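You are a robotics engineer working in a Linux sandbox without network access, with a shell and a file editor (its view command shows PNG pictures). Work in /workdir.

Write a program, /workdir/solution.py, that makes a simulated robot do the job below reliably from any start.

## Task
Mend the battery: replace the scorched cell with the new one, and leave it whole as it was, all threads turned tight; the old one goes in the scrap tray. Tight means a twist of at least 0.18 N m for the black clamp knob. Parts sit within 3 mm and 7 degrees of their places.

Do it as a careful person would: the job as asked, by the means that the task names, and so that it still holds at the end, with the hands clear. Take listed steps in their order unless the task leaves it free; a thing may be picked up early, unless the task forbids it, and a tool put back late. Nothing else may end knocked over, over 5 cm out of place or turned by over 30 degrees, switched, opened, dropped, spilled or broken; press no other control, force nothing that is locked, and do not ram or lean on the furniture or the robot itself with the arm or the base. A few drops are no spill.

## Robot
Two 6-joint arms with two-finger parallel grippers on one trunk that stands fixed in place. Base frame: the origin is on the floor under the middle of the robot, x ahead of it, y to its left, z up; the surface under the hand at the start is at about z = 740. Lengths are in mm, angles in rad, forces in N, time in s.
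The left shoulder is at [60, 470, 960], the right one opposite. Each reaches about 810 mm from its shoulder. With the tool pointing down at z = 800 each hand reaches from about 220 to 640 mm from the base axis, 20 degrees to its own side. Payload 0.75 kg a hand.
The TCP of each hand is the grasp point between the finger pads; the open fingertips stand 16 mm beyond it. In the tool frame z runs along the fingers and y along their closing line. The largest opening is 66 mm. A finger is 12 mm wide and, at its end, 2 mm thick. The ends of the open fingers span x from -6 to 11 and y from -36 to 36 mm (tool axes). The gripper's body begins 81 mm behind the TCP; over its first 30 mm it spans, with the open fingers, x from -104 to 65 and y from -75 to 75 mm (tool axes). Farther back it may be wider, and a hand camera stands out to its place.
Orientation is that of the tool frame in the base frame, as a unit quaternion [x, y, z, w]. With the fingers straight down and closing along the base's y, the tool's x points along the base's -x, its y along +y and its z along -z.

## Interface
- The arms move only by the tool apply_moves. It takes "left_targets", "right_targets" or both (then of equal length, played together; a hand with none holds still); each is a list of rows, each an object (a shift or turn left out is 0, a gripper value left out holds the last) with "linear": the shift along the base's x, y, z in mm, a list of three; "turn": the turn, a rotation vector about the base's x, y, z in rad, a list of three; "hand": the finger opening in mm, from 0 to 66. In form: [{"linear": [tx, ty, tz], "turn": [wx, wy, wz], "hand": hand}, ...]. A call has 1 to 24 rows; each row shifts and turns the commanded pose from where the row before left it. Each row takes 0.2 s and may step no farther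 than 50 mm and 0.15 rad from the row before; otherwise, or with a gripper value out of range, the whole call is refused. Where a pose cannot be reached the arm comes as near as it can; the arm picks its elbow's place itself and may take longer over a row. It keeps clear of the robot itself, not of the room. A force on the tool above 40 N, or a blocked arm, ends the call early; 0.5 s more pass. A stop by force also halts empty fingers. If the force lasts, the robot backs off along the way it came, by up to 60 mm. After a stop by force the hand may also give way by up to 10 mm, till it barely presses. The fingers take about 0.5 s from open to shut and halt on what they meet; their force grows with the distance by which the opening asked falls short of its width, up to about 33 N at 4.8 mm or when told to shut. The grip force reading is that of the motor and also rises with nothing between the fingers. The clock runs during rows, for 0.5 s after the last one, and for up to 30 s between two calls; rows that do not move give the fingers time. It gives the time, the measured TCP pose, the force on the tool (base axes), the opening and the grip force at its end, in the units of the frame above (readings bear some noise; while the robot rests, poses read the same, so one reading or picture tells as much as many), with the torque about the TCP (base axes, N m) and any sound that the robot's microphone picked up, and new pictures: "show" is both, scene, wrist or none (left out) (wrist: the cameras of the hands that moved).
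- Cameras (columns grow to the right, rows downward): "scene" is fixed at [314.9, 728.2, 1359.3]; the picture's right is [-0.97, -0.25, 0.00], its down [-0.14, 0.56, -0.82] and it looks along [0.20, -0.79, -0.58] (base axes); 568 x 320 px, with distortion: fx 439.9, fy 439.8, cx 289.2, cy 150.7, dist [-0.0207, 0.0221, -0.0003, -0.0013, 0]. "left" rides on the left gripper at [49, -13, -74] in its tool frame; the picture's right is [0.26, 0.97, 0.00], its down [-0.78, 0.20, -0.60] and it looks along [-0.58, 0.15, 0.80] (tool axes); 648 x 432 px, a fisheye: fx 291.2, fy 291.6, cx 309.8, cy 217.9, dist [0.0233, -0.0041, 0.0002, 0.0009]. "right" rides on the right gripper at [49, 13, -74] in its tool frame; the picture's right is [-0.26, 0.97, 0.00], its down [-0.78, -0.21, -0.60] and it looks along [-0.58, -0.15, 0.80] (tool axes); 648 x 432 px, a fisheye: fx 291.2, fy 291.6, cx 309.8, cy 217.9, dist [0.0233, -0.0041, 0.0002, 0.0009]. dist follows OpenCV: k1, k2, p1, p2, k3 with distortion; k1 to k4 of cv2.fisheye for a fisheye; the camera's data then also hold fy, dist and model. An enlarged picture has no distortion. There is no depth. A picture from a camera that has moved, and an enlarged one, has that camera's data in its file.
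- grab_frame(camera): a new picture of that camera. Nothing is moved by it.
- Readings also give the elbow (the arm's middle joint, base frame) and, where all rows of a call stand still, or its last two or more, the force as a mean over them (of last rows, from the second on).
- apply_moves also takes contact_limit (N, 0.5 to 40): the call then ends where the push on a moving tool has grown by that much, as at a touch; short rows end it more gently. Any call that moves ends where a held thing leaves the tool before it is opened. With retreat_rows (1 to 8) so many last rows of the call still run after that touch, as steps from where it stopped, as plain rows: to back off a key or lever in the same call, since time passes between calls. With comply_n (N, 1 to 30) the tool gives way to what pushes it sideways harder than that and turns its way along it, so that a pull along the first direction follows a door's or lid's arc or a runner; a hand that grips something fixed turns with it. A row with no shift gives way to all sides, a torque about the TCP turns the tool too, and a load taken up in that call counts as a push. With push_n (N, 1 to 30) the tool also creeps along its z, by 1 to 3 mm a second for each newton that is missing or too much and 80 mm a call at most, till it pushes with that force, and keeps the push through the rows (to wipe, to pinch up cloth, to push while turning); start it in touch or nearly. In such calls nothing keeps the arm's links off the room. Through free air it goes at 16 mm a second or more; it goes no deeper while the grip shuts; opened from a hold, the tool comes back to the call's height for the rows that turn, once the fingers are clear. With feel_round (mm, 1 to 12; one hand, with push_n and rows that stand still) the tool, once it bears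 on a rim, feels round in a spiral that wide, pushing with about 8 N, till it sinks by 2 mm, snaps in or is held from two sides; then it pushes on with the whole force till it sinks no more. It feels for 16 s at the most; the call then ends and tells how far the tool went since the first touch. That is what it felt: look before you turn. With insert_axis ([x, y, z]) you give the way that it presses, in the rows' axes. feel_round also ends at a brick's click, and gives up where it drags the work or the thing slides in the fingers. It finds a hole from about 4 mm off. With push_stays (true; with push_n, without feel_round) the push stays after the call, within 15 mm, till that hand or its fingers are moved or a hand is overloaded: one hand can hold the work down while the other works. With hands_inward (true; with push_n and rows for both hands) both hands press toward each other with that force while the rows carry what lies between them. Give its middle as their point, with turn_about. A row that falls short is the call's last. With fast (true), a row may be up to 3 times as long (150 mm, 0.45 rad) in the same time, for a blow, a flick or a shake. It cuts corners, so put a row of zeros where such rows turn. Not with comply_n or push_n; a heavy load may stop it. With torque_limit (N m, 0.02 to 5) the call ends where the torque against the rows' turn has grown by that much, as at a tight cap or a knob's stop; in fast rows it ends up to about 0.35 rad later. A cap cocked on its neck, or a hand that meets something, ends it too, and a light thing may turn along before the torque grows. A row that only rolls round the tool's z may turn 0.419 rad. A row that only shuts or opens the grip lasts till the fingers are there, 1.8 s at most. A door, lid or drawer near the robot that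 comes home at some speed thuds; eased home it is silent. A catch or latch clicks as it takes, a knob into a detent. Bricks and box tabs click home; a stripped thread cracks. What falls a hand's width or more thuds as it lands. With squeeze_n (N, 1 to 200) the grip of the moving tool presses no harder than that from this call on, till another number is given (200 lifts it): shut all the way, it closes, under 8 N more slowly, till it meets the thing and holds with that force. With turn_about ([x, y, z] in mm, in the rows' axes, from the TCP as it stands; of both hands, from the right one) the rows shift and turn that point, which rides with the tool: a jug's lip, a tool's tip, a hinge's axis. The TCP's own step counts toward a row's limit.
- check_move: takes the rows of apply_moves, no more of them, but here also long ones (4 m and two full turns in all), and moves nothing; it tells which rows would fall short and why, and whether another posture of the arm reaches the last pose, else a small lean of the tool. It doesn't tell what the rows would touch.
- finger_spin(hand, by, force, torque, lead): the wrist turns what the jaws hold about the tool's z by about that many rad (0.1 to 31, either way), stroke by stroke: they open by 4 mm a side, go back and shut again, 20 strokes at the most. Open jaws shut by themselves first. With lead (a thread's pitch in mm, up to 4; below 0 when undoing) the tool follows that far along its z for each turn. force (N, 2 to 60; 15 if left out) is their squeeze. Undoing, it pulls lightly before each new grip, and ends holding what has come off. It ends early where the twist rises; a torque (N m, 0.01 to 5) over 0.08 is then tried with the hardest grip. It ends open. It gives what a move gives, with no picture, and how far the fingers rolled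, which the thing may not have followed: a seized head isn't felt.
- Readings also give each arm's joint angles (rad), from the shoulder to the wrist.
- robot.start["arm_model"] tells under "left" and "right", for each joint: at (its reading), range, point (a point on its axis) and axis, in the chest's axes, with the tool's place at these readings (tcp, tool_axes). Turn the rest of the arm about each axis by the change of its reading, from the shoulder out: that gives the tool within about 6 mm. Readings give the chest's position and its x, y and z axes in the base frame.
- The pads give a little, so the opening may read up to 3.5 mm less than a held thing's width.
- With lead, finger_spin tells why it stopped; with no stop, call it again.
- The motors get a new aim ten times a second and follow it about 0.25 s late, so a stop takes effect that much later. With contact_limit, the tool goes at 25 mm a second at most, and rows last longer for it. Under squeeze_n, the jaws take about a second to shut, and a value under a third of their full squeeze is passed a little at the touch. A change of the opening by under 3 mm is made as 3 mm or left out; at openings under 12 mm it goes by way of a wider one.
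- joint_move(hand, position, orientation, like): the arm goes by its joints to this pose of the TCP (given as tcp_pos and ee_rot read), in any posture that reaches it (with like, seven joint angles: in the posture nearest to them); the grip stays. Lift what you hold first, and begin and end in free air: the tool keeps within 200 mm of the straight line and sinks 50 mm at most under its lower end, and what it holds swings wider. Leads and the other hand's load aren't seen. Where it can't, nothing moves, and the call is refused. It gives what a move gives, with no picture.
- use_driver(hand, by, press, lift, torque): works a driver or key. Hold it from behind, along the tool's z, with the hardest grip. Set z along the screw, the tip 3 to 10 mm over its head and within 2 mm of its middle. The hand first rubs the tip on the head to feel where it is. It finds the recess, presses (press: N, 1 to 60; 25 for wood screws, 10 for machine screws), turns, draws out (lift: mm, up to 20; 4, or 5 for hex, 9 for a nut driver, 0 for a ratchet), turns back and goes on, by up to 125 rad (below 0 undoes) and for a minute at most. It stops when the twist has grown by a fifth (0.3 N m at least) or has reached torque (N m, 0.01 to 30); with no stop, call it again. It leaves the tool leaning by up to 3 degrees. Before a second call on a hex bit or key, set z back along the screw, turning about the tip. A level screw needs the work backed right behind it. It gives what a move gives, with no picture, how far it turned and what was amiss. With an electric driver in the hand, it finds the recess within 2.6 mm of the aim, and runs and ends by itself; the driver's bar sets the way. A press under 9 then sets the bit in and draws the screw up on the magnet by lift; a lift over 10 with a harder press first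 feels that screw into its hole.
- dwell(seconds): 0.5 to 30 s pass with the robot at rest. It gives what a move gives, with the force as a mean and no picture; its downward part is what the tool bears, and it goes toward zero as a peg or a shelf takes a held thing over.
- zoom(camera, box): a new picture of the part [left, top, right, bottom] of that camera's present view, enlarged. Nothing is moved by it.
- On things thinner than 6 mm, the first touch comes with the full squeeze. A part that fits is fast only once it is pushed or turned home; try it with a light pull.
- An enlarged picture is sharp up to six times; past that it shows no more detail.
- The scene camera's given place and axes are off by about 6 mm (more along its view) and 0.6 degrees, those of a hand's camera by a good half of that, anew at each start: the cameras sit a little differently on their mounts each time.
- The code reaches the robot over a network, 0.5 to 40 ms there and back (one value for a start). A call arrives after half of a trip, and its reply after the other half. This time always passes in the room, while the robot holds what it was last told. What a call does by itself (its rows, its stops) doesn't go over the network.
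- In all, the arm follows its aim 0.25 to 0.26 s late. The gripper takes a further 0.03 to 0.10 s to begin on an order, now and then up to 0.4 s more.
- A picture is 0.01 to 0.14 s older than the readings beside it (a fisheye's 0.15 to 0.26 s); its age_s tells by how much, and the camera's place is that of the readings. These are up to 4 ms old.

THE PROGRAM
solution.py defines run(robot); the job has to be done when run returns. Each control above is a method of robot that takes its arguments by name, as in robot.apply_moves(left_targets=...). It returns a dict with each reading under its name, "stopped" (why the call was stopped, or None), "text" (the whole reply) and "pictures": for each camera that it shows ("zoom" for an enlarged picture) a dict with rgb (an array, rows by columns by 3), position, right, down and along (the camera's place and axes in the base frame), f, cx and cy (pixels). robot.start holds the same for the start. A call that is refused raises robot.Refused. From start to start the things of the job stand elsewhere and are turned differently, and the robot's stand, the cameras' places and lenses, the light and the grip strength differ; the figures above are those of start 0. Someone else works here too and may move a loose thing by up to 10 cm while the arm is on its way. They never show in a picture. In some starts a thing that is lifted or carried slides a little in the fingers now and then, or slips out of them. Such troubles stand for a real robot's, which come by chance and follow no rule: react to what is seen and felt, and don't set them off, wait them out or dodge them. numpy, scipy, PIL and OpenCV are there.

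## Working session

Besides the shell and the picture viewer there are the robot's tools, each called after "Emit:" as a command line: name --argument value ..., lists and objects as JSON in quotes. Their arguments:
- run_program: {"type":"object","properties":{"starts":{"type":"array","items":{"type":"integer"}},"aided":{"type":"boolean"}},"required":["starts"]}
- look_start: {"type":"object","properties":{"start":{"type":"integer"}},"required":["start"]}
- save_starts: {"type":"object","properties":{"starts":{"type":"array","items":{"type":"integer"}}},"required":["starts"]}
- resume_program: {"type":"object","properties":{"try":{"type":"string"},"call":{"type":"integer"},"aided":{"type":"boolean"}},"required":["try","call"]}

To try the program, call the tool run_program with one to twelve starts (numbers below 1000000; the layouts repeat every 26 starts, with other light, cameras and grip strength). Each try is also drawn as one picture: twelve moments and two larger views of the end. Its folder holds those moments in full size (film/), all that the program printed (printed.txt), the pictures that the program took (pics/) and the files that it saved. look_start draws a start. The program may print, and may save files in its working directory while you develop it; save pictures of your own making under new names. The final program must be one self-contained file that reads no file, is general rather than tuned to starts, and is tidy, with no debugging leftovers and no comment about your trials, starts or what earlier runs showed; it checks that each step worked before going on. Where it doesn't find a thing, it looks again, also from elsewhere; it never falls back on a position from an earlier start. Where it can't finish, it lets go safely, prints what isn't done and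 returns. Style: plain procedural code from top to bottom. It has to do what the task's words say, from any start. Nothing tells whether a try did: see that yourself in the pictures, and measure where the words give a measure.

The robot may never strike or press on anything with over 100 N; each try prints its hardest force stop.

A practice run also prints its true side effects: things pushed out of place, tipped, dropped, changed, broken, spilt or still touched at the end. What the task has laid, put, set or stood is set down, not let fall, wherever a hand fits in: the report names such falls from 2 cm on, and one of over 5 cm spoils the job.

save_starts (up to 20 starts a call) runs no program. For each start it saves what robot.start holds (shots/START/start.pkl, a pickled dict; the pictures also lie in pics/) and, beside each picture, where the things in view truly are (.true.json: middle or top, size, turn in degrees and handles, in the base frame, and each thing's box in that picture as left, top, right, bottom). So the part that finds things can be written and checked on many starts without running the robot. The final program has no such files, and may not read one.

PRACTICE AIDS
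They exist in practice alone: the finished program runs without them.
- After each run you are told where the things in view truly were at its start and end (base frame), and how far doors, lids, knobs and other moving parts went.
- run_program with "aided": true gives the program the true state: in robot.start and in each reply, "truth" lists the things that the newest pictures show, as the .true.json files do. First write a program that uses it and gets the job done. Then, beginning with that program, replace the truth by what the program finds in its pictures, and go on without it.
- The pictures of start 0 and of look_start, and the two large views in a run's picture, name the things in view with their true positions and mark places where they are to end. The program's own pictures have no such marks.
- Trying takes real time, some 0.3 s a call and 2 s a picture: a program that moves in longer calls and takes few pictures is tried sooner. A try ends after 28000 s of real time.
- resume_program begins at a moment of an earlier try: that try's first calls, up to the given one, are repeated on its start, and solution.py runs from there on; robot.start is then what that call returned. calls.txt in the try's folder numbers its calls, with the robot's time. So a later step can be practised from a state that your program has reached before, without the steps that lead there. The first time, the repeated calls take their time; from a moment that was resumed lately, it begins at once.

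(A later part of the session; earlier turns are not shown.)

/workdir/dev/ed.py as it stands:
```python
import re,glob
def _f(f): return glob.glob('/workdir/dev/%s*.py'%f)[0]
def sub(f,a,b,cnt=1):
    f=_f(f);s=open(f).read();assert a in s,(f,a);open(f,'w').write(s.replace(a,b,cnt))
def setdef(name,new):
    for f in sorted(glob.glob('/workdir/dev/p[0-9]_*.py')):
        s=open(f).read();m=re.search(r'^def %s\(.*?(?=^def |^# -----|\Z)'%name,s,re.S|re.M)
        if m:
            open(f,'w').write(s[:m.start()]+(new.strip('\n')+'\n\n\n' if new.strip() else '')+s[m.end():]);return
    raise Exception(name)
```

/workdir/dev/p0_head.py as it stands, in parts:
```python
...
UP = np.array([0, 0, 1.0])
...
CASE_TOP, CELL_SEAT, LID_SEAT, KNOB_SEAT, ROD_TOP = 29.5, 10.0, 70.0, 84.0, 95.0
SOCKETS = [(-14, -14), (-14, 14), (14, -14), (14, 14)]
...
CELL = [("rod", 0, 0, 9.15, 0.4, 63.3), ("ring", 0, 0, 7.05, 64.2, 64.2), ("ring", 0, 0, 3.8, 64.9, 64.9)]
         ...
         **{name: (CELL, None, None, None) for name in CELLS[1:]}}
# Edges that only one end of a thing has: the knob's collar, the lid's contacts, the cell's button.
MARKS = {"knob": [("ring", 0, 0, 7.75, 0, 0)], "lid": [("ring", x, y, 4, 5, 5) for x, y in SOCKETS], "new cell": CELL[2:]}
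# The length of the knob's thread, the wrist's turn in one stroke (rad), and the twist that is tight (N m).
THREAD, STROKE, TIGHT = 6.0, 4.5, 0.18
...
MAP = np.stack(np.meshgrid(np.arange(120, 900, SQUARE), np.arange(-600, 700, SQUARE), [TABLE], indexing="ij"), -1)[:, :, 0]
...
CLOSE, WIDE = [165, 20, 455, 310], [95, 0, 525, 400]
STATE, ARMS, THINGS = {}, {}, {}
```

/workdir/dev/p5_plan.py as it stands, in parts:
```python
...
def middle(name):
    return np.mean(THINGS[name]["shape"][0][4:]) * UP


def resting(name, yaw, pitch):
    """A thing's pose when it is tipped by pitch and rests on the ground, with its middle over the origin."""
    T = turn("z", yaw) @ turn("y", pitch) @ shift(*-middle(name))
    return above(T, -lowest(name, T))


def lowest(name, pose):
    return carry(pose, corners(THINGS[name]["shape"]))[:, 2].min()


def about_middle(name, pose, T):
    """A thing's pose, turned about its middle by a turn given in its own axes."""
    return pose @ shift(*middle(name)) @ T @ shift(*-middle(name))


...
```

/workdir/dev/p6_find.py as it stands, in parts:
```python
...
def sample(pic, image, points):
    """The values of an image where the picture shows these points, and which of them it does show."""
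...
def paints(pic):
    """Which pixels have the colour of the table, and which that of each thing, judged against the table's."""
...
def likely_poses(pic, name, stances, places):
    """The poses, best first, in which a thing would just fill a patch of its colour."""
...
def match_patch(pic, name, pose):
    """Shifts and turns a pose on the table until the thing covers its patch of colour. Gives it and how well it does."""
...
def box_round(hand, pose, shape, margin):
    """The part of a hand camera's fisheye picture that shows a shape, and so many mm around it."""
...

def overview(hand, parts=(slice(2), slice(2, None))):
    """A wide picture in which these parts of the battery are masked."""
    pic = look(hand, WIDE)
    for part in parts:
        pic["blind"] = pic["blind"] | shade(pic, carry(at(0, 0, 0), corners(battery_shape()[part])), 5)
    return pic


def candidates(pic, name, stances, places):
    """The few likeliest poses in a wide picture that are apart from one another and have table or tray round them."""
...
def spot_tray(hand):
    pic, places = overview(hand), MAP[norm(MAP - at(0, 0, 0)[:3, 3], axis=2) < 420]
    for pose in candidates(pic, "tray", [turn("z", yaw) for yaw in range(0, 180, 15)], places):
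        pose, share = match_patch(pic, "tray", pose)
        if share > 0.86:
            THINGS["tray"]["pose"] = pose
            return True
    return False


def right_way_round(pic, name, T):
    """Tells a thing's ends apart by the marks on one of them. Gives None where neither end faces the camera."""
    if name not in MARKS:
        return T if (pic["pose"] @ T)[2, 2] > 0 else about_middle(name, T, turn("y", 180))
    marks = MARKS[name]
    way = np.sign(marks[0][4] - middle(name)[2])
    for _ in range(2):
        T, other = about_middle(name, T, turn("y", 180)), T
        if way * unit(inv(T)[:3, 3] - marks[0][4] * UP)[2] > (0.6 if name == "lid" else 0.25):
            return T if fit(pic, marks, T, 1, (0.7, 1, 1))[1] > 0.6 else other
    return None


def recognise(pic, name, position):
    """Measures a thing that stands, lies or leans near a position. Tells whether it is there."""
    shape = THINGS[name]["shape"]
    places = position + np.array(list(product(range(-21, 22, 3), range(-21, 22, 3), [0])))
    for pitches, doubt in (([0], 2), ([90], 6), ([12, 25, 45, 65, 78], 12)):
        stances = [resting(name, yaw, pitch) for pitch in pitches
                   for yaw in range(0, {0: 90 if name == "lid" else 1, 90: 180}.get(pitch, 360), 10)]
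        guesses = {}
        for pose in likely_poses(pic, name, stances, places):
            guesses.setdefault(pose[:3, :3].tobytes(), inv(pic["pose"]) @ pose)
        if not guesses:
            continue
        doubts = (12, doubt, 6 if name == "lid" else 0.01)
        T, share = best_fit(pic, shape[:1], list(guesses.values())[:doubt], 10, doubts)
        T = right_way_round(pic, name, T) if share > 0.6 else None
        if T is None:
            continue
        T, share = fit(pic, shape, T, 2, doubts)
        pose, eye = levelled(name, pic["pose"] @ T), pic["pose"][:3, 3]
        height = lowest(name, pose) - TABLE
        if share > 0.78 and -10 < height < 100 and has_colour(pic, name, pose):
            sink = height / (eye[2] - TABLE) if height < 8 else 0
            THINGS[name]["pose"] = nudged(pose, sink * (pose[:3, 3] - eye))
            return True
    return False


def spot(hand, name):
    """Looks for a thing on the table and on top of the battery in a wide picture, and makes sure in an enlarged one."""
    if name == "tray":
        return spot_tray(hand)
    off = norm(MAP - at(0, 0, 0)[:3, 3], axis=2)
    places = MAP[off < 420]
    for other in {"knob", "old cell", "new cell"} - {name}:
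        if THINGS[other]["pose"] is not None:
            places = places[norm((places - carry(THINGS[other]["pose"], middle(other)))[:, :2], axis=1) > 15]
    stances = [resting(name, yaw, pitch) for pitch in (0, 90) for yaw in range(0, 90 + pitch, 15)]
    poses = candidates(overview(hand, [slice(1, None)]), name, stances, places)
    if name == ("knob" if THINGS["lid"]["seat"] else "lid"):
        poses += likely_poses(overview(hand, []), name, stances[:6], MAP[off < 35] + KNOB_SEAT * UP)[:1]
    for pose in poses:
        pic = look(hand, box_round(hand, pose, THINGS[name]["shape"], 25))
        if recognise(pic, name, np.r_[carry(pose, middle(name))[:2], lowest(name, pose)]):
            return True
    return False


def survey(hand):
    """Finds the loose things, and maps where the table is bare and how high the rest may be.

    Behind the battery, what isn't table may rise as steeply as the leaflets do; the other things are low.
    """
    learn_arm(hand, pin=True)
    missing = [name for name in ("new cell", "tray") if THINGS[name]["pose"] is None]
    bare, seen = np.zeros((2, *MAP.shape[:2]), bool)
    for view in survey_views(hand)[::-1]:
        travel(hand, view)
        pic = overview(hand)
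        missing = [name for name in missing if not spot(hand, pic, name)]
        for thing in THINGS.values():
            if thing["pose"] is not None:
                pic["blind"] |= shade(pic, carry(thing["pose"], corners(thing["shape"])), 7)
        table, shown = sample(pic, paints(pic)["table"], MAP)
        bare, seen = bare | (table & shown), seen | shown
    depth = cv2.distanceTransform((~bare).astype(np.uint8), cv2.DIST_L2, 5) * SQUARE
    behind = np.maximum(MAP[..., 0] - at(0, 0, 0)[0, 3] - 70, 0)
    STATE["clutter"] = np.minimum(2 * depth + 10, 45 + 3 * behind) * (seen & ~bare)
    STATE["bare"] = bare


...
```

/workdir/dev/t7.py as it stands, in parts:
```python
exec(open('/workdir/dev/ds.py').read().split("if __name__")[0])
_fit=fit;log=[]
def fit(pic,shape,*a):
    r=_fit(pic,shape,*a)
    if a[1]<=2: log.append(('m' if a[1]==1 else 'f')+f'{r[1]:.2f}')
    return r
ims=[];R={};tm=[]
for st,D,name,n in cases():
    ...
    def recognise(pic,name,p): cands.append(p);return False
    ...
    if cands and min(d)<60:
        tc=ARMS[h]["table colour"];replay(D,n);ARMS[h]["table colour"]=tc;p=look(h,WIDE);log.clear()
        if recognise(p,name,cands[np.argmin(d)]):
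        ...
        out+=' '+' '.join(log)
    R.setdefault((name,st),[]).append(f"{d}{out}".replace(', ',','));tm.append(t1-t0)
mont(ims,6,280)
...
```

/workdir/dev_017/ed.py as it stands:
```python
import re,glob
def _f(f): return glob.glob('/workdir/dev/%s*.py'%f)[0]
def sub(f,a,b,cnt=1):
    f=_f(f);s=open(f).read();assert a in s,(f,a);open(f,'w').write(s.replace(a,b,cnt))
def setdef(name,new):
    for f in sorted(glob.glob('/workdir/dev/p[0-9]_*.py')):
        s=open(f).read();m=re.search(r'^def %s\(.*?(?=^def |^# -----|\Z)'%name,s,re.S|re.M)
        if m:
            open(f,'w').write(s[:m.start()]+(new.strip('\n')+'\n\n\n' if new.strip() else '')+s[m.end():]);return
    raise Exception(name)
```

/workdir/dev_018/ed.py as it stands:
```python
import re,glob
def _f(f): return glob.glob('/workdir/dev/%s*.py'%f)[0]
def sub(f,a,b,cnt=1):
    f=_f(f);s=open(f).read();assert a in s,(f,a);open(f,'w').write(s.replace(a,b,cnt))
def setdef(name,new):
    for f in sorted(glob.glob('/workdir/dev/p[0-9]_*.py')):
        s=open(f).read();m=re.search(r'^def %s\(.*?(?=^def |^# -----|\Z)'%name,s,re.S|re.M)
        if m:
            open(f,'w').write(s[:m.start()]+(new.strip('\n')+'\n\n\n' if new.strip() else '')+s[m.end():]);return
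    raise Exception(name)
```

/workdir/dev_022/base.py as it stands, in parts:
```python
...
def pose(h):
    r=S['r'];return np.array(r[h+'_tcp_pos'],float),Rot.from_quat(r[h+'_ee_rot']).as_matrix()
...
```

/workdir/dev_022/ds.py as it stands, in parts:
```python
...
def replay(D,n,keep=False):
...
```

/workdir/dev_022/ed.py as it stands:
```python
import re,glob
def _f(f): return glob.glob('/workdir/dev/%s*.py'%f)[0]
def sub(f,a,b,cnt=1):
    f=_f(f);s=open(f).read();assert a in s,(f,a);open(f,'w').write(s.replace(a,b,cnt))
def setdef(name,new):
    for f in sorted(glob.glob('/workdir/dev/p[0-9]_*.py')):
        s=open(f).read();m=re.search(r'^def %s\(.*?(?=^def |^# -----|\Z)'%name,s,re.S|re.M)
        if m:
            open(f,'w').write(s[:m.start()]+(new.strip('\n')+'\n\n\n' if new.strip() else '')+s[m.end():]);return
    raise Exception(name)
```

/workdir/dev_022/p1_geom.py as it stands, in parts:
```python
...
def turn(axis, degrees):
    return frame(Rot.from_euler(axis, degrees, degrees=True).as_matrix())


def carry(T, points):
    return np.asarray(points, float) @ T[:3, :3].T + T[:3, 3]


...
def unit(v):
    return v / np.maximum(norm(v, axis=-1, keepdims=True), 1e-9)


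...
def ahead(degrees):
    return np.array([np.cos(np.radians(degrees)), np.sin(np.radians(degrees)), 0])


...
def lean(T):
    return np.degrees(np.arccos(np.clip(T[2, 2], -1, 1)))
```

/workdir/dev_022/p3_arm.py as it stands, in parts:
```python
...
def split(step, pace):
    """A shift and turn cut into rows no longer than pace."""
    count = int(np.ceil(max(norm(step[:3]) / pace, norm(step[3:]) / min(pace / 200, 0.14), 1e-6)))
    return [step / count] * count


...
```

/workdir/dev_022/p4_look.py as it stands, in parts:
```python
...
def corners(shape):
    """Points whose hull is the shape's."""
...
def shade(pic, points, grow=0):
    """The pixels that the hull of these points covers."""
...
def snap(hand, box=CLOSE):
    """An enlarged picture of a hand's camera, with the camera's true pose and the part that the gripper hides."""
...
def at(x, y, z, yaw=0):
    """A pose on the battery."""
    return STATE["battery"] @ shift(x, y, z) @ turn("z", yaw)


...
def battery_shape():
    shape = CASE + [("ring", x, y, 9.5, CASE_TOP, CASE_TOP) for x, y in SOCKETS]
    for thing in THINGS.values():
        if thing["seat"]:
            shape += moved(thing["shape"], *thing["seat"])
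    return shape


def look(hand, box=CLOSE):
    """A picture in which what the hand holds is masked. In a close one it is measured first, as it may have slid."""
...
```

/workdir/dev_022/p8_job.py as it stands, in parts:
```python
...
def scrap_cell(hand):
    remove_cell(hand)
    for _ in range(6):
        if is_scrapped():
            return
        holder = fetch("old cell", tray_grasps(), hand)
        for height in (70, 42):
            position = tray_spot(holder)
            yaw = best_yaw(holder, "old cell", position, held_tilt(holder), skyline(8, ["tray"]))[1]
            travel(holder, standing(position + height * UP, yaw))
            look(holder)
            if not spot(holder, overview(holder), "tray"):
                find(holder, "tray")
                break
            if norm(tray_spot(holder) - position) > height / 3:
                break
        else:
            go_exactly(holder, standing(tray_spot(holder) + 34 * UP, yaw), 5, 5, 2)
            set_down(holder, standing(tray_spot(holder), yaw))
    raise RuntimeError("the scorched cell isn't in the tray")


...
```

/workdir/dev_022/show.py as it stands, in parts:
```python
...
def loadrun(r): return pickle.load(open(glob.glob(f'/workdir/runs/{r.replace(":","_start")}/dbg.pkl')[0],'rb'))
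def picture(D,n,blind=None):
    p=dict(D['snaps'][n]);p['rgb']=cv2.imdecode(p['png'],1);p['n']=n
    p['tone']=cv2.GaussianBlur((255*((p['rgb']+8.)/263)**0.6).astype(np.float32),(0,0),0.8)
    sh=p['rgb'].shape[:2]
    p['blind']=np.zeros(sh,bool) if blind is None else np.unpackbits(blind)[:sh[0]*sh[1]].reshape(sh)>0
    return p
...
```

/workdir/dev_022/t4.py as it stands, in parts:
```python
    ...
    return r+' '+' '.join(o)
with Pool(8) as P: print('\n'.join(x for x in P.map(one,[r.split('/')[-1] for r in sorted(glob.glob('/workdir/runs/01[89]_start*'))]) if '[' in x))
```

View /workdir/pics/m.png

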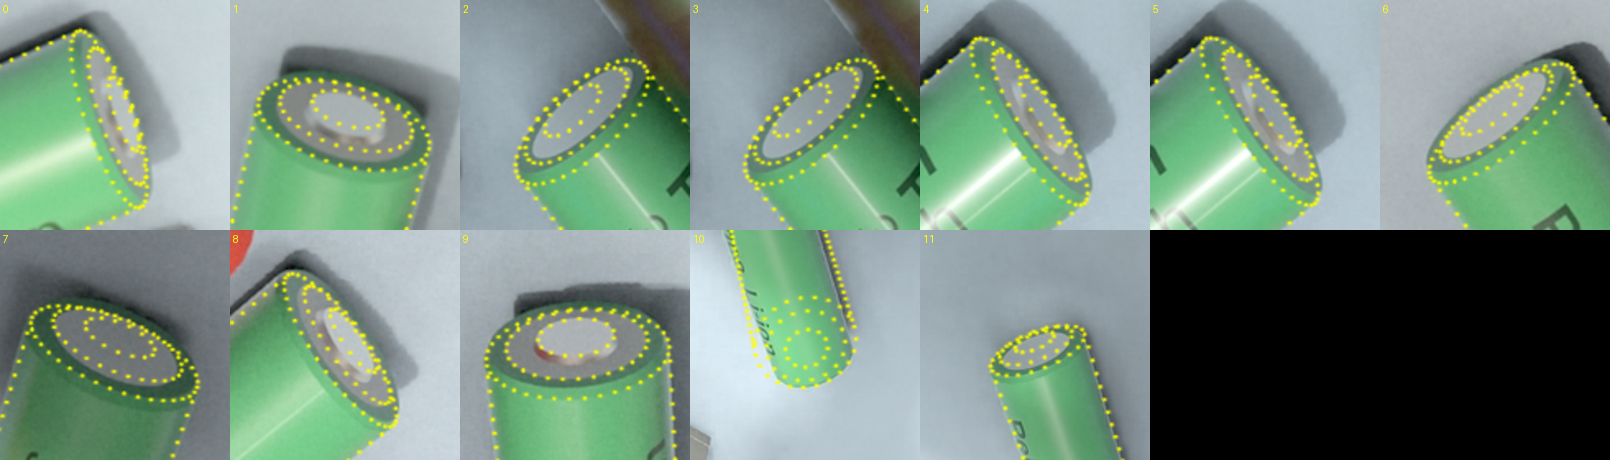

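```bash
cd /workdir/dev && python3 - <<'E'
from ed import *
sub('p6','fit(pic, marks, T, 1, (0.7, 1, 1))[1] > 0.6','settle(pic, marks, T, T, (0.2, 0.2, 0.2), 0.8)[1] > 0.5')
sub('p6','''            guesses.setdefault(pose[:3, :3].tobytes(), inv(pic["pose"]) @ pose)
        if not guesses:
            continue''','''            guesses.setdefault(pose[:3, :3].tobytes(), pose)
        guesses = [inv(pic["pose"]) @ match_patch(pic, name, pose)[0] for pose in list(guesses.values())[:doubt]]
        if not guesses:
            continue''')
sub('p6','list(guesses.values())[:doubt], 10, doubts)','guesses, 10, doubts)')
s=open('t7.py').read()
s=s.replace("ims=[];R","""_s=settle
def settle(pic,shape,*a):
    r=_s(pic,shape,*a)
    if a[2][0]<0.5: log.append(f'm{r[1]:.2f}')
    return r
ims=[];R""").replace("tm.append(t1-t0)","tm.append(time.time()-t1)")
open('t7.py','w').write(s)
E
python3 t7.py | sed 's/\[[0-9,]*\]//g'
```

```text
knob 0   |  OK2 L90 h53 m0.85 f0.84 |  
knob 1  OK3 L180 m0.86 f0.81 |  OK4 L180 m0.93 f0.85 |  OK3 L180 m0.96 f0.80
knob 3  OK4 L180 m0.92 f0.82 |  OK4 L180 m0.90 f0.84 |  OK4 L180 m0.99 f0.82
knob 5  OK3 L0 m0.27 f0.83 |  OK3 L0 m0.26 f0.89 |  OK3 L0 m0.26 f0.87
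knob 9  OK5 L0 m0.30 f0.88 |  OK6 L0 m0.39 f0.86 |  OK4 L0 m0.30 f0.90
knob 14  OK4 L0 m0.22 f0.88 |  OK6 L0 m0.24 f0.87 |  m0.22 f0.77
knob 17  OK3 L0 m0.26 f0.82 |  OK3 L0 m0.24 f0.88 |  OK3 L0 m0.23 f0.88
knob 23  OK4 L0 m0.28 f0.86 |  OK3 L0 m0.32 f0.81 |  OK5 L0 m0.25 f0.75 m0.30 f0.83
knob 27  |  |  OK2 L0 m0.07 f0.89
knob 46  OK4 L0 m0.33 f0.90 |  OK4 L0 m0.33 f0.80 |  OK5 L0 m0.32 f0.86
lid 0  OK2 L180 m1.00 f0.93 |  OK1 L180 m1.00 f0.96 |  OK2 L180 m1.00 f0.96
lid 1  OK2 L180 m1.00 f0.85 |  OK3 L180 m1.00 f0.95 |  OK2 L180 m1.00 f0.91
lid 3  OK3 L180 m1.00 f0.94 |  OK1 L180 m1.00 f0.95 |  OK5 L180 m1.00 f0.93
lid 9  OK4 L180 m1.00 f0.94 |  OK3 L180 m1.00 f0.94 |  OK4 L180 m1.00 f0.93
lid 14  OK0 L180 m1.00 f0.96 |  OK1 L180 m1.00 f0.96 |  OK2 L180 m1.00 f0.95
lid 17  OK0 L171 h-76 m1.00 f0.90 |  OK5 L180 m1.00 f0.90 |  OK2 L171 h-76 m1.00 f0.93
lid 23  |  OK3 L156 h1 m0.53 f0.80 |  OK2 L161 h2 m1.00 f0.95
lid 27  OK2 L180 m1.00 f0.91 |  OK1 L180 m1.00 f0.94 |  OK2 L180 m1.00 f0.98
lid 46  OK1 L20 h-171 m0.12 f0.91 |   |  m0.09 f0.61
new cell 1  OK2 L90 h96 m0.85 f0.86 |   |  OK2 L90 h96 m0.58 f0.80
new cell 3   |  OK2 L90 h55 m0.34 f0.79 |  OK4 L90 h56 m0.89 f0.80
new cell 23  |  | 
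new cell 27  OK2 L90 h-9 m0.24 f0.91 |  OK2 L90 h-9 m0.10 f0.90 |  
new cell 46  OK3 L90 h104 m1.00 f0.89 |   |  OK4 L90 h-76 m0.35 f0.87
old cell 0  OK4 L90 h-121 f0.90 |  f0.71 f0.70 |  OK4 L90 h-122 f0.91
old cell 1  OK2 L90 h-35 f0.81 |  OK2 L90 h145 f0.83 |  
old cell 3  f0.70 |  OK3 L90 h-138 f0.85 |  OK60 L45 h-106 f0.84
old cell 9  OK4 L90 h18 f0.93 |  OK7 L90 h18 f0.89 |  OK5 L90 h17 f0.86
old cell 14  |  OK2 L90 h-143 f0.90 |  OK1 L90 h37 f0.80
old cell 17  OK2 L90 h180 f0.89 |  OK1 L90 h-0 f0.92 |  OK4 L90 h1 f0.91
old cell 23  OK0 L90 h2 f0.92 |  OK1 L90 h1 f0.89 |  OK1 L90 h3 f0.94
old cell 27  OK2 L90 h-135 f0.90 |  f0.76 f0.67 |  OK4 L90 h46 f0.85
old cell 46  OK2 L90 h-88 f0.91 |  OK8 L90 h97 f0.77 f0.79 |  OK9 L90 h-88 f0.83
4.467062711715698
```

```bash
cd /workdir/dev && python3 - <<'E'
from ed import *
sub('p6','''            return T if settle(pic, marks, T, T,''','''            T, _ = settle(pic, THINGS[name]["shape"], T, T, (1, 1, 0.01), 0.8)
            return T if settle(pic, marks, T, T,''')
setdef('overview','''
def overview(hand, sought=None):
    """A wide picture in which the battery and the known things are masked, but for the one that is sought."""
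    pic, battery = look(hand, WIDE), battery_shape()
    solids = [(at(0, 0, 0), battery[1:])] + [(at(0, 0, 0), battery[:1])] * (sought in (None, "tray"))
    solids += [(thing["pose"], thing["shape"]) for name, thing in THINGS.items()
               if thing["pose"] is not None and not (sought and name in (sought, "tray"))]
    for pose, shape in solids:
        pic["blind"] = pic["blind"] | shade(pic, carry(pose, corners(shape)), 6)
    return pic
''')
sub('p6','''pic, places = overview(hand), MAP''','''pic, places = overview(hand, "tray"), MAP''')
setdef('spot','''
def spot(hand, name):
    """Looks for a thing on the table and on top of the battery in a wide picture, and makes sure in an enlarged one."""
    if name == "tray":
        return spot_tray(hand)
    off = norm(MAP - at(0, 0, 0)[:3, 3], axis=2)
    stances = [resting(name, yaw, pitch) for pitch in (0, 90) for yaw in range(0, 90 + pitch, 15)]
    poses = candidates(overview(hand, name), name, stances, MAP[off < 420])
    if name == ("knob" if THINGS["lid"]["seat"] else "lid"):
        poses = likely_poses(look(hand, WIDE), name, stances[:6], MAP[off < 35] + KNOB_SEAT * UP)[:1] + poses
    for pose in poses:
        pic = look(hand, box_round(hand, pose, THINGS[name]["shape"], 28))
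        if recognise(pic, name, np.r_[carry(pose, middle(name))[:2], lowest(name, pose)]):
            return True
    return False
''')
sub('p6','''        pic = overview(hand)
        missing = [name for name in missing if not spot(hand, pic, name)]
        for thing in THINGS.values():
            if thing["pose"] is not None:
                pic["blind"] |= shade(pic, carry(thing["pose"], corners(thing["shape"])), 7)
''','''        missing = [name for name in missing if not spot(hand, name)]
        pic = overview(hand)
''')
sub('p8','spot(holder, overview(holder), "tray")','spot_tray(holder)')
E
python3 t7.py e | grep -v old | sed 's/\[[0-9,]*\]//g';python3 t7.py knob | sed 's/\[[0-9,]*\]//g'
cat > t9.py <<'E'
exec(open('/workdir/dev/ds.py').read().split("if __name__")[0])
R={}
for f in sorted(glob.glob('/workdir/runs/01[89]_start*')):
    run=f.split('/')[-1].replace('_start',':')
    if run in('019:46','018:27','018:33'): continue
    D=loadrun(run);tc={}
    fits={}
    for ft in D['fits']:
        if ft['name'] in('cell','lid','knob') and ft['doubt'][1]==0.7: fits[ft['n']]=ft
    for n,s in D['snaps'].items():
        if s['box']==WIDE and s['battery'] is not None:
            h,s=replay(D,n);ARMS[h].setdefault('offsets',np.zeros(6))
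            try: p=snap(h)
            except Exception as e: break
            p['pose']=s['pose'];paints(p);tc[h]=ARMS[h].get('table colour',tc.get(h))
        if n in fits:
            ft=fits[n];h,s=replay(D,n);p=picture(D,n,ft['blind']);p['pose']=ft['pose']
            if tc.get(h) is None: continue
            ARMS[h]['table colour']=tc[h]
            P=p['pose']@ft['guess'];name=min([k for k in('knob','lid','old cell','new cell') if ft['name'] in k and THINGS[k]['pose'] is not None],key=lambda k:norm(THINGS[k]['pose'][:3,3]-P[:3,3]))
            if name=='knob' and THINGS[name]['seat'] and n%3: continue
            T,sh=fit(p,THINGS[name]['shape'],ft['guess'],ft['reach'],ft['doubt']) if name=='knob' else (ft['T'],ft['s'])
            cov=shade(p,carry(p['pose']@T,corners(THINGS[name]['shape'])))&~p['blind']
            W=right_way_round(p,name,T)
            R.setdefault((name,bool(THINGS[name]['seat'])),[]).append((round(sh,2),round(paints(p)[name][cov].mean(),2),-1 if W is None else round(lean(p['pose']@W)),run,n))
pickle.dump(R,open('/tmp/R.pkl','wb'))
for k,v in R.items():
    print(k,len(v));print('  low share',*[f'{a[0]}/{a[1]}@{a[3]}/{a[4]}' for a in sorted(v)[:12] if a[0]>0.3])
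    g=[a for a in v if a[0]>0.7]
    print('  low colour',*[f'{a[0]}/{a[1]}@{a[3]}/{a[4]}' for a in sorted(g,key=lambda a:a[1])[:5]]);print('  flipped',[a[2:] for a in g if a[2]>20 or a[2]<0][:8])
E
python3 t9.py 2>&1 | grep -v -i warn
```

```text
new cell 1  OK2 L90 h96 m0.85 f0.87 |   |  OK2 L90 h96 m0.58 f0.80
new cell 3   |  OK2 L90 h55 m0.27 f0.79 |  OK4 L90 h56 m0.87 f0.80
new cell 23  |  | 
new cell 27  OK2 L90 h-9 m0.26 f0.91 |  OK2 L90 h-9 m0.10 f0.90 |  
new cell 46  OK3 L90 h104 m1.00 f0.89 |   |  OK4 L90 h-76 m0.36 f0.87
3.959454298019409
knob 0   |  OK2 L90 h53 m0.78 f0.83 |  
knob 1  OK3 L180 m0.85 f0.81 |  OK4 L180 m0.92 f0.85 |  OK3 L180 m0.96 f0.80
knob 3  OK4 L180 m0.91 f0.82 |  OK4 L180 m0.86 f0.83 |  OK4 L180 m0.99 f0.82
knob 5  OK3 L0 m0.27 f0.83 |  OK3 L0 m0.25 f0.89 |  OK3 L0 m0.26 f0.87
knob 9  OK5 L0 m0.29 f0.88 |  OK6 L0 m0.39 f0.86 |  OK4 L0 m0.29 f0.90
knob 14  OK4 L0 m0.22 f0.88 |  OK6 L0 m0.25 f0.87 |  m0.22 f0.77
knob 17  OK3 L0 m0.26 f0.82 |  OK3 L0 m0.24 f0.88 |  OK3 L0 m0.24 f0.88
knob 23  OK4 L0 m0.29 f0.86 |  OK3 L0 m0.32 f0.81 |  OK5 L0 m0.26 f0.75 m0.28 f0.83
knob 27  |  |  OK2 L0 m0.07 f0.89
knob 46  OK4 L0 m0.33 f0.90 |  OK4 L0 m0.34 f0.80 |  OK5 L0 m0.32 f0.86
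3.214154005050659
('knob', True) 164
  low share 0.82/0.88@018:44/297 0.84/0.98@019:57/354 0.85/0.97@018:44/333 0.86/0.86@018:29/369 0.87/0.88@018:44/288 0.87/0.96@019:52/42 0.88/0.88@018:45/300 0.88/0.89@018:32/312 0.88/0.94@018:39/45 0.88/0.95@018:32/51 0.88/0.96@018:29/36 0.89/0.84@019:39/354
  low colour 0.94/0.82@019:39/390 0.92/0.83@019:39/384 0.89/0.84@019:39/354 0.94/0.84@019:48/381 0.92/0.85@018:32/303
  flipped []
('knob', False) 83
  low share 0.67/1.0@018:39/386 0.71/0.99@019:39/291 0.77/0.99@018:39/384 0.77/0.99@019:51/252 0.77/1.0@018:45/270 0.78/0.86@018:45/265 0.8/1.0@018:44/104 0.8/1.0@019:57/309 0.81/0.98@019:51/250 0.81/0.99@018:39/381 0.81/1.0@018:29/301
  low colour 0.85/0.65@019:37/293 0.94/0.79@019:37/291 0.78/0.86@018:45/265 0.92/0.87@019:37/124 0.85/0.89@019:51/248
  flipped [(180, '019:39', 293), (180, '019:52', 114)]
('lid', False) 95
  low share 0.87/0.93@018:32/201 0.87/0.95@019:47/138 0.89/0.92@019:52/239 0.89/0.93@019:47/242 0.89/0.96@019:48/231 0.9/0.89@019:52/235
  low colour 0.99/0.8@018:29/256 0.94/0.82@018:45/139 0.96/0.82@019:57/258 0.94/0.83@018:41/250 0.92/0.85@019:37/262
  flipped []
('old cell', False) 96
  low share 0.77/0.71@018:37/370 0.77/0.78@018:37/448 0.77/0.79@018:37/554 0.78/0.73@018:37/197 0.78/0.74@018:37/613 0.78/0.75@018:37/219 0.78/0.75@018:37/195 0.78/0.76@018:37/316 0.78/0.76@018:37/531 0.78/0.77@018:37/399 0.78/0.78@018:37/268 0.79/0.71@018:37/585
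  low colour 0.96/0.35@018:34/214 0.9/0.35@018:39/185 0.88/0.35@019:37/217 0.9/0.38@018:32/160 0.87/0.38@018:38/200
  flipped []
('new cell', False) 91
  low share 0.31/0.0@018:39/219 0.5/0.79@018:39/212 0.5/0.8@018:39/198 0.53/0.77@018:39/226 0.53/0.79@018:39/256 0.55/0.79@018:39/242 0.58/0.91@018:39/270 0.77/0.65@019:57/222
  low colour 0.9/0.56@018:45/200 0.97/0.61@018:42/181 0.92/0.61@018:45/202 0.92/0.62@018:32/162 0.87/0.63@018:32/164
  flipped []
('new cell', True) 20
  low share 0.67/0.67@019:50/209 0.81/0.62@019:57/256 0.85/0.63@018:44/201 0.85/0.65@019:51/217 0.86/0.62@018:42/212 0.86/0.63@018:39/336 0.87/0.62@019:37/257 0.87/0.64@018:38/237 0.87/0.64@019:48/225 0.87/0.64@019:52/231 0.88/0.62@018:45/231 0.88/0.63@019:49/208
  low colour 0.89/0.61@018:32/195 0.89/0.62@018:29/228 0.91/0.62@018:34/256 0.86/0.62@018:42/212 0.88/0.62@018:45/231
  flipped []
('lid', True) 20
  low share 0.92/0.88@019:57/303 0.92/0.89@018:32/228 0.92/0.89@018:44/241 0.93/0.87@019:47/269 0.93/0.89@019:49/244 0.93/0.89@018:39/379 0.94/0.87@019:51/246 0.94/0.9@018:45/263 0.95/0.89@019:50/244 0.96/0.9@018:38/290 0.96/0.9@018:41/307 0.96/0.9@019:39/289
  low colour 0.93/0.87@019:47/269 0.94/0.87@019:51/246 0.92/0.88@019:57/303 0.92/0.89@018:32/228 0.93/0.89@018:39/379
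  flipped []
```

```bash
cd /workdir/dev && python3 - <<'E'
from ed import *
sub('p0','''# Edges that only one end of a thing has: the knob's collar, the lid's contacts, the cell's button.
MARKS = {"knob": [("ring", 0, 0, 7.75, 0, 0)], "lid": [("ring", x, y, 4, 5, 5) for x, y in SOCKETS], "new cell": CELL[2:]}
''','''# Discs that are plain on one end of a thing but not on the other: the knob's collar, the lid's contacts, the cell's
# button. Each has its middles, its height, its inner and outer radius, and the contrast from which it isn't plain.
MARKS = {"knob": ([(0, 0)], 0, 4.5, 10, 0.5), "lid": (SOCKETS, 4, 1, 6, 0.4), "new cell": ([(0, 0)], 64.5, 1, 4.8, 0.1)}
''')
setdef('right_way_round','''
def contrast(pic, name, pose):
    """How much the hue varies over a thing's marks; for the cell's metal ends, the brightness."""
    middles, z, inner, outer, _ = MARKS[name]
    points = [r * ahead(a) + (x, y, z) for x, y in middles for r in np.linspace(inner, outer, 8) for a in range(0, 360, 15)]
    colours, shown = sample(pic, np.log(pic["tone"]) / 0.6, carry(pose, points))
    if name == "new cell":
        values = colours[shown & ~sample(pic, paints(pic)[name], carry(pose, points))[0]].mean(1)
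    else:
        values = colours[shown, 0] - colours[shown, 2]
    return np.ptp(np.percentile(values, [7, 93])) if len(values) else 0.0


def right_way_round(pic, name, pose):
    """Tells a thing's ends apart by the marks on one of them. Gives None where neither end faces the camera."""
    poses = [pose, about_middle(name, pose, turn("y", 180))]
    if name not in MARKS:
        return min(poses, key=lean)
    z, limit = MARKS[name][1], MARKS[name][4]
    for this, other in (poses, poses[::-1]):
        to_eye = unit(carry(inv(this), pic["pose"][:3, 3]) - z * UP)
        if to_eye[2] * np.sign(z - middle(name)[2]) > (0.6 if name == "lid" else 0.25):
            return this if contrast(pic, name, this) > limit else other
    return None
''')
sub('p6','''        T = right_way_round(pic, name, T) if share > 0.6 else None
        if T is None:
            continue
        T, share = fit(pic, shape, T, 2, doubts)''','''        pose = right_way_round(pic, name, pic["pose"] @ T) if share > 0.6 else None
        if pose is None:
            continue
        T, share = fit(pic, shape, inv(pic["pose"]) @ pose, 2, doubts)''')
s=open('t7.py').read()
s=s.replace("ims=[];R","""_c=contrast
def contrast(*a):
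    r=_c(*a);log.append(f'c{r:.2f}');return r
ims=[];R""")
open('t7.py','w').write(s)
s=open('t9.py').read()
s=s.replace("R={}\n","""R={};log=[0]
_c=contrast
def contrast(*a):
    r=_c(*a);log.append(round(float(r),2));return r
""",1).replace("right_way_round(p,name,T)","right_way_round(p,name,p['pose']@T)").replace("lean(p['pose']@W)),run,n)","lean(W)),run,n,log[-1],round(ft['s'],2))")
s=s.replace("print('  low colour'","print('  contrast',np.percentile([a[5] for a in g],[0,5,50,95,100]),'old share',np.percentile([a[6] for a in v],[0,5,50]));0 and print('  low colour'").replace(";print('  low share'",";0 and print('  low share'")
open('t9.py','w').write(s)
E
(python3 t7.py | sed 's/\[[0-9,]*\]//g;s/ f0\.[0-9]*//g' > /tmp/a.txt) & python3 t9.py 2>&1 | grep -v -i warn; wait; cat /tmp/a.txt
```

```text
('knob', True) 164
  contrast [0.1  0.11 0.17 0.25 0.36] old share [0.82 0.88 0.93]
  flipped []
('knob', False) 83
  contrast [0.04 0.06 0.11 0.17 0.2 ] old share [0.24 0.77 0.86]
  flipped []
('lid', False) 95
  contrast [0.19 0.24 0.45 0.74 0.82] old share [0.17 0.29 0.94]
  flipped [(179, '018:29', 230, 0.4, np.float64(0.98)), (179, '018:29', 256, 0.51, np.float64(0.99)), (179, '018:29', 258, 0.64, np.float64(0.96)), (179, '018:29', 261, 0.54, np.float64(0.92)), (180, '018:32', 129, 0.46, np.float64(0.93)), (178, '018:32', 201, 0.55, np.float64(0.87)), (179, '018:34', 269, 0.5, np.float64(0.96)), (179, '018:34', 295, 0.54, np.float64(0.95))]
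('old cell', False) 96
  contrast [0.09 0.3  0.3  0.56 0.73] old share [0.77 0.78 0.83]
  flipped []
('new cell', False) 91
  contrast [0.16 0.21 0.5  0.89 1.26] old share [0.27 0.41 0.9 ]
  flipped []
('new cell', True) 20
  contrast [0.37 0.49 0.63 0.72 0.72] old share [0.67 0.8  0.88]
  flipped []
('lid', True) 20
  contrast [0.14 0.22 0.34 0.45 0.46] old share [0.92 0.92 0.96]
  flipped [(180, '018:34', 335, 0.45, np.float64(0.97)), (180, '019:37', 287, 0.4, np.float64(0.96)), (180, '019:50', 244, 0.42, np.float64(0.95)), (180, '019:52', 267, 0.4, np.float64(0.96)), (179, '019:54', 231, 0.46, np.float64(0.97)), (180, '019:56', 320, 0.45, np.float64(0.97))]
knob 0   |  OK2 L90 h53 c1.30 |  
knob 1  OK3 L180 c1.19 |  OK4 L180 c1.15 |  OK3 L180 c1.20
knob 3  OK4 L180 c1.14 |  OK4 L180 c1.16 |  OK4 L180 c1.18
knob 5  c1.39 |  c1.08 |  c1.54 c1.52
knob 9  c1.43 c0.77 |  c1.36 |  OK4 L0 c0.25
knob 14  OK4 L0 c0.25 |  OK6 L0 c0.26 |  c1.09
knob 17  OK3 L0 c0.27 |  c1.29 c1.22 |  c1.58 c1.60
knob 23  OK4 L0 c0.25 |  OK3 L0 c0.25 |  c1.35 c1.22
knob 27  |  |  OK2 L0 c0.06
knob 46  c1.41 |  c0.77 |  c1.37
lid 0  OK2 L180 c1.32 |  OK1 L180 c1.34 |  OK2 L180 c1.18
lid 1  OK2 L180 c1.31 |  OK3 L180 c1.31 |  OK2 L180 c1.16
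lid 3  OK3 L180 c1.35 |  OK1 L180 c1.36 |  OK5 L180 c1.20
lid 9  OK4 L180 c1.36 |  OK3 L180 c1.37 |  OK4 L180 c1.15
lid 14  OK0 L180 c1.44 |  OK1 L180 c1.40 |  OK2 L180 c1.29
lid 17  OK0 L171 h-76 c1.13 |  OK5 L180 c1.38 |  OK2 L171 h-76 c0.68
lid 23  |  OK3 L156 h1 c0.81 |  OK2 L161 h2 c1.15
lid 27  OK2 L180 c1.42 |  OK1 L180 c1.35 |  OK2 L180 c1.30
lid 46  OK1 L20 h-171 c0.19 |   |  c0.53
new cell 1  OK2 L90 h96 c0.36 |   |  OK2 L90 h96 c0.42
new cell 3   |  c0.25 c0.53 |  OK4 L90 h56 c0.30
new cell 23  |  | 
new cell 27  OK2 L90 h-9 c0.02 |  OK2 L90 h-9 c0.06 |  
new cell 46  OK3 L90 h104 c0.50 |   |  OK4 L90 h104 c0.49
old cell 0  OK4 L90 h-121 |  |  OK4 L90 h-122
old cell 1  OK1 L90 h145 |  OK2 L90 h145 |  
old cell 3  |  OK3 L90 h-138 |  OK60 L45 h-106
old cell 9  OK4 L90 h18 |  OK7 L90 h18 |  OK5 L90 h15
old cell 14  |  OK2 L90 h-143 |  OK1 L90 h37
old cell 17  OK2 L90 h180 |  OK1 L90 h-0 |  OK4 L90 h1
old cell 23  OK1 L90 h-179 |  OK1 L90 h1 |  OK1 L90 h3
old cell 27  OK2 L90 h-135 |  OK1 L90 h46 |  OK4 L90 h46
old cell 46  OK2 L90 h-88 |  OK8 L90 h97 |  OK8 L90 h-88
4.361648797988892
```

```bash
cd /workdir/dev && python3 - <<'E'
from ed import *
import re
s=open('p0_head.py').read()
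s=re.sub(r'# Discs that are plain.*?\nMARKS = .*?\n','''# Edges that only one end of a thing has (the knob's collar, the lid's contacts, the cell's button), and the share
# of them that has to be seen.
MARKS = {"knob": ([("ring", 0, 0, 7.75, 0, 0)], 0.68), "lid": ([("ring", x, y, 4, 5, 5) for x, y in SOCKETS], 0.5),
         "new cell": (CELL[2:], 0.33)}
''',s,1,re.S);open('p0_head.py','w').write(s)
setdef('contrast','')
setdef('right_way_round','''
def right_way_round(pic, name, T):
    """Tells a thing's ends apart by the marks on one of them. Gives None where neither end faces the camera."""
    poses = [T, about_middle(name, T, turn("y", 180))]
    if name not in MARKS:
        return min(poses, key=lambda T: lean(pic["pose"] @ T))
    marks, limit = MARKS[name]
    for this, other in (poses, poses[::-1]):
        to_eye = unit(inv(this)[:3, 3] - marks[0][4] * UP)
        if to_eye[2] * np.sign(marks[0][4] - middle(name)[2]) > (0.6 if name == "lid" else 0.25):
            this, _ = settle(pic, THINGS[name]["shape"], this, this, (1, 1, 0.01), 0.8)
            return this if settle(pic, marks, this, this, (0.2, 0.2, 0.2), 0.8)[1] > limit else other
    return None
''')
s=open('t9.py').read()
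s=s.replace('''_c=contrast
def contrast(*a):
    r=_c(*a);log.append(round(float(r),2));return r''','''_c=settle
def settle(*a):
    r=_c(*a);log.append(round(float(r[1]),2));return r''').replace("right_way_round(p,name,p['pose']@T)","right_way_round(p,name,T)").replace("lean(W)","lean(p['pose']@W)")
open('t9.py','w').write(s)
s=open('t7.py').read()
s=s.replace("""_c=contrast
def contrast(*a):
    r=_c(*a);log.append(f'c{r:.2f}');return r
""","");open('t7.py','w').write(s)
E
python3 t9.py 2>&1 | grep -v -i warn; grep -n -E 'Trouble|^>>|spot|fit.*lid' ../runs/018_start27/printed.txt | sed -n '/Trouble/,$p' | head -30 | cut -c1-150
```

```text
('knob', True) 164
  contrast [0.03 0.05 0.2  0.36 0.46] old share [0.82 0.88 0.93]
  flipped []
('knob', False) 83
  contrast [0.01 0.04 0.19 0.37 0.52] old share [0.24 0.77 0.86]
  flipped []
('lid', False) 95
  contrast [0.01 0.04 0.15 0.29 0.34] old share [0.17 0.29 0.94]
  flipped []
('old cell', False) 96
  contrast [0.06 0.1  0.13 0.21 0.34] old share [0.77 0.78 0.83]
  flipped []
('new cell', False) 91
  contrast [0.63 0.75 0.9  1.   1.  ] old share [0.27 0.41 0.9 ]
  flipped []
('new cell', True) 20
  contrast [0.82 0.83 1.   1.   1.  ] old share [0.67 0.8  0.88]
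  flipped []
('lid', True) 20
  contrast [0.07 0.07 0.15 0.22 0.24] old share [0.92 0.92 0.96]
  flipped []
216:!! Trouble: the left arm was stopped: stopped in row 8 (left hand): the held thing left the tool; the commanded pose is now the measured one
217:>> recover ['left'] call 142 t 199.5 real 368
220:>> remove_lid ['left'] call 144 t 202.9 real 371
221:>> scrap_cell ['left'] call 144 t 202.9 real 371
222:>> remove_cell ['left'] call 144 t 202.9 real 371
223:>> find_scorched ['left'] call 144 t 202.9 real 371
268:>> fetch ['old cell', 'left'] call 172 t 240.9 real 424
271:  spot ['tray'] 176+0 -> True [ -84.1 -117.1   79.4] ax [3.4 2.8] yaw -57.6 F [-0.8, 2.1, 1.8] Mz -0.01 w 17.0 lead [ -1 -12  -7  -1  -2   0]
275:  spot ['tray'] 179+0 -> True [ -83.2 -125.8   50.5] ax [-0.3  1.2] yaw -58.3 F [-1.2, 1.0, 1.8] Mz 0.01 w 17.0 lead [  1  -5 -20  -5   8   5]
279:>> set_down ['left'] call 180 t 254.0 real 450
298:>> fit_cell ['left'] call 197 t 275.7 real 479
299:>> fetch ['new cell', 'left'] call 197 t 275.7 real 479
300:>> pick_up ['left', 'new cell', np.float64(-33.23), 0] call 197 t 275.7 real 479
326:>> insert ['left', 19.5] call 219 t 310.2 real 521
397:>> fit_lid ['left'] call 268 t 375.8 real 626
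398:>> fetch ['lid', 'left'] call 268 t 375.8 real 626
399:>> pick_up ['left', 'lid', 0.0, 5] call 268 t 375.8 real 626
401:     fit 270 76 lid 0.67 [-11.37  -5.37 -13.64] [-0.02 -0.26 -0.02]
404:     fit 272 77 lid 0.63 [1.5  0.01 2.  ] [ 0.14  0.24 -0.22]
406:!! Trouble: the left arm was stopped: stopped in row 6 (left hand): the force on the tool passed its limit at 41 N (the readings are from after th
407:>> recover ['left'] call 273 t 384.3 real 638
410:>> fit_lid ['left'] call 274 t 387.1 real 640
411:>> fetch ['lid', 'left'] call 274 t 387.1 real 640
412:>> pick_up ['left', 'lid', 269.76, 0] call 274 t 387.1 real 640
414:     fit 277 78 lid 0.65 [8.24 4.21 0.16] [-1.1  -0.04 -0.15]
418:     fit 280 79 lid 0.5 [-4.85  0.41 -4.53] [-0.85 -0.03  0.01]
421:>> find ['left', 'lid'] call 281 t 398.7 real 657
423:  spot ['lid'] 283+0 -> False [-30.7  32.1 162.1] ax [  9.9 -10.1] yaw -44.8 F [7.3, -6.0, -1.5] Mz -0.04 w 66.0 lead [  4 -33  -5  -5   0   9]
425:     fit 286 80 lid 0.21 [  0.25   7.3  -10.58] [-0.61 -1.26  1.53]
426:  spot ['lid'] 285+1 -> False [-44.5  -3.  171.8] ax [14.8 -0. ] yaw 0.5 F [-5.4, 7.0, -1.4] Mz -0.07 w 66.0 lead [  5 -12 -12  -5   1   4]<stdin>:4: DeprecationWarning: 'count' is passed as positional argument
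```

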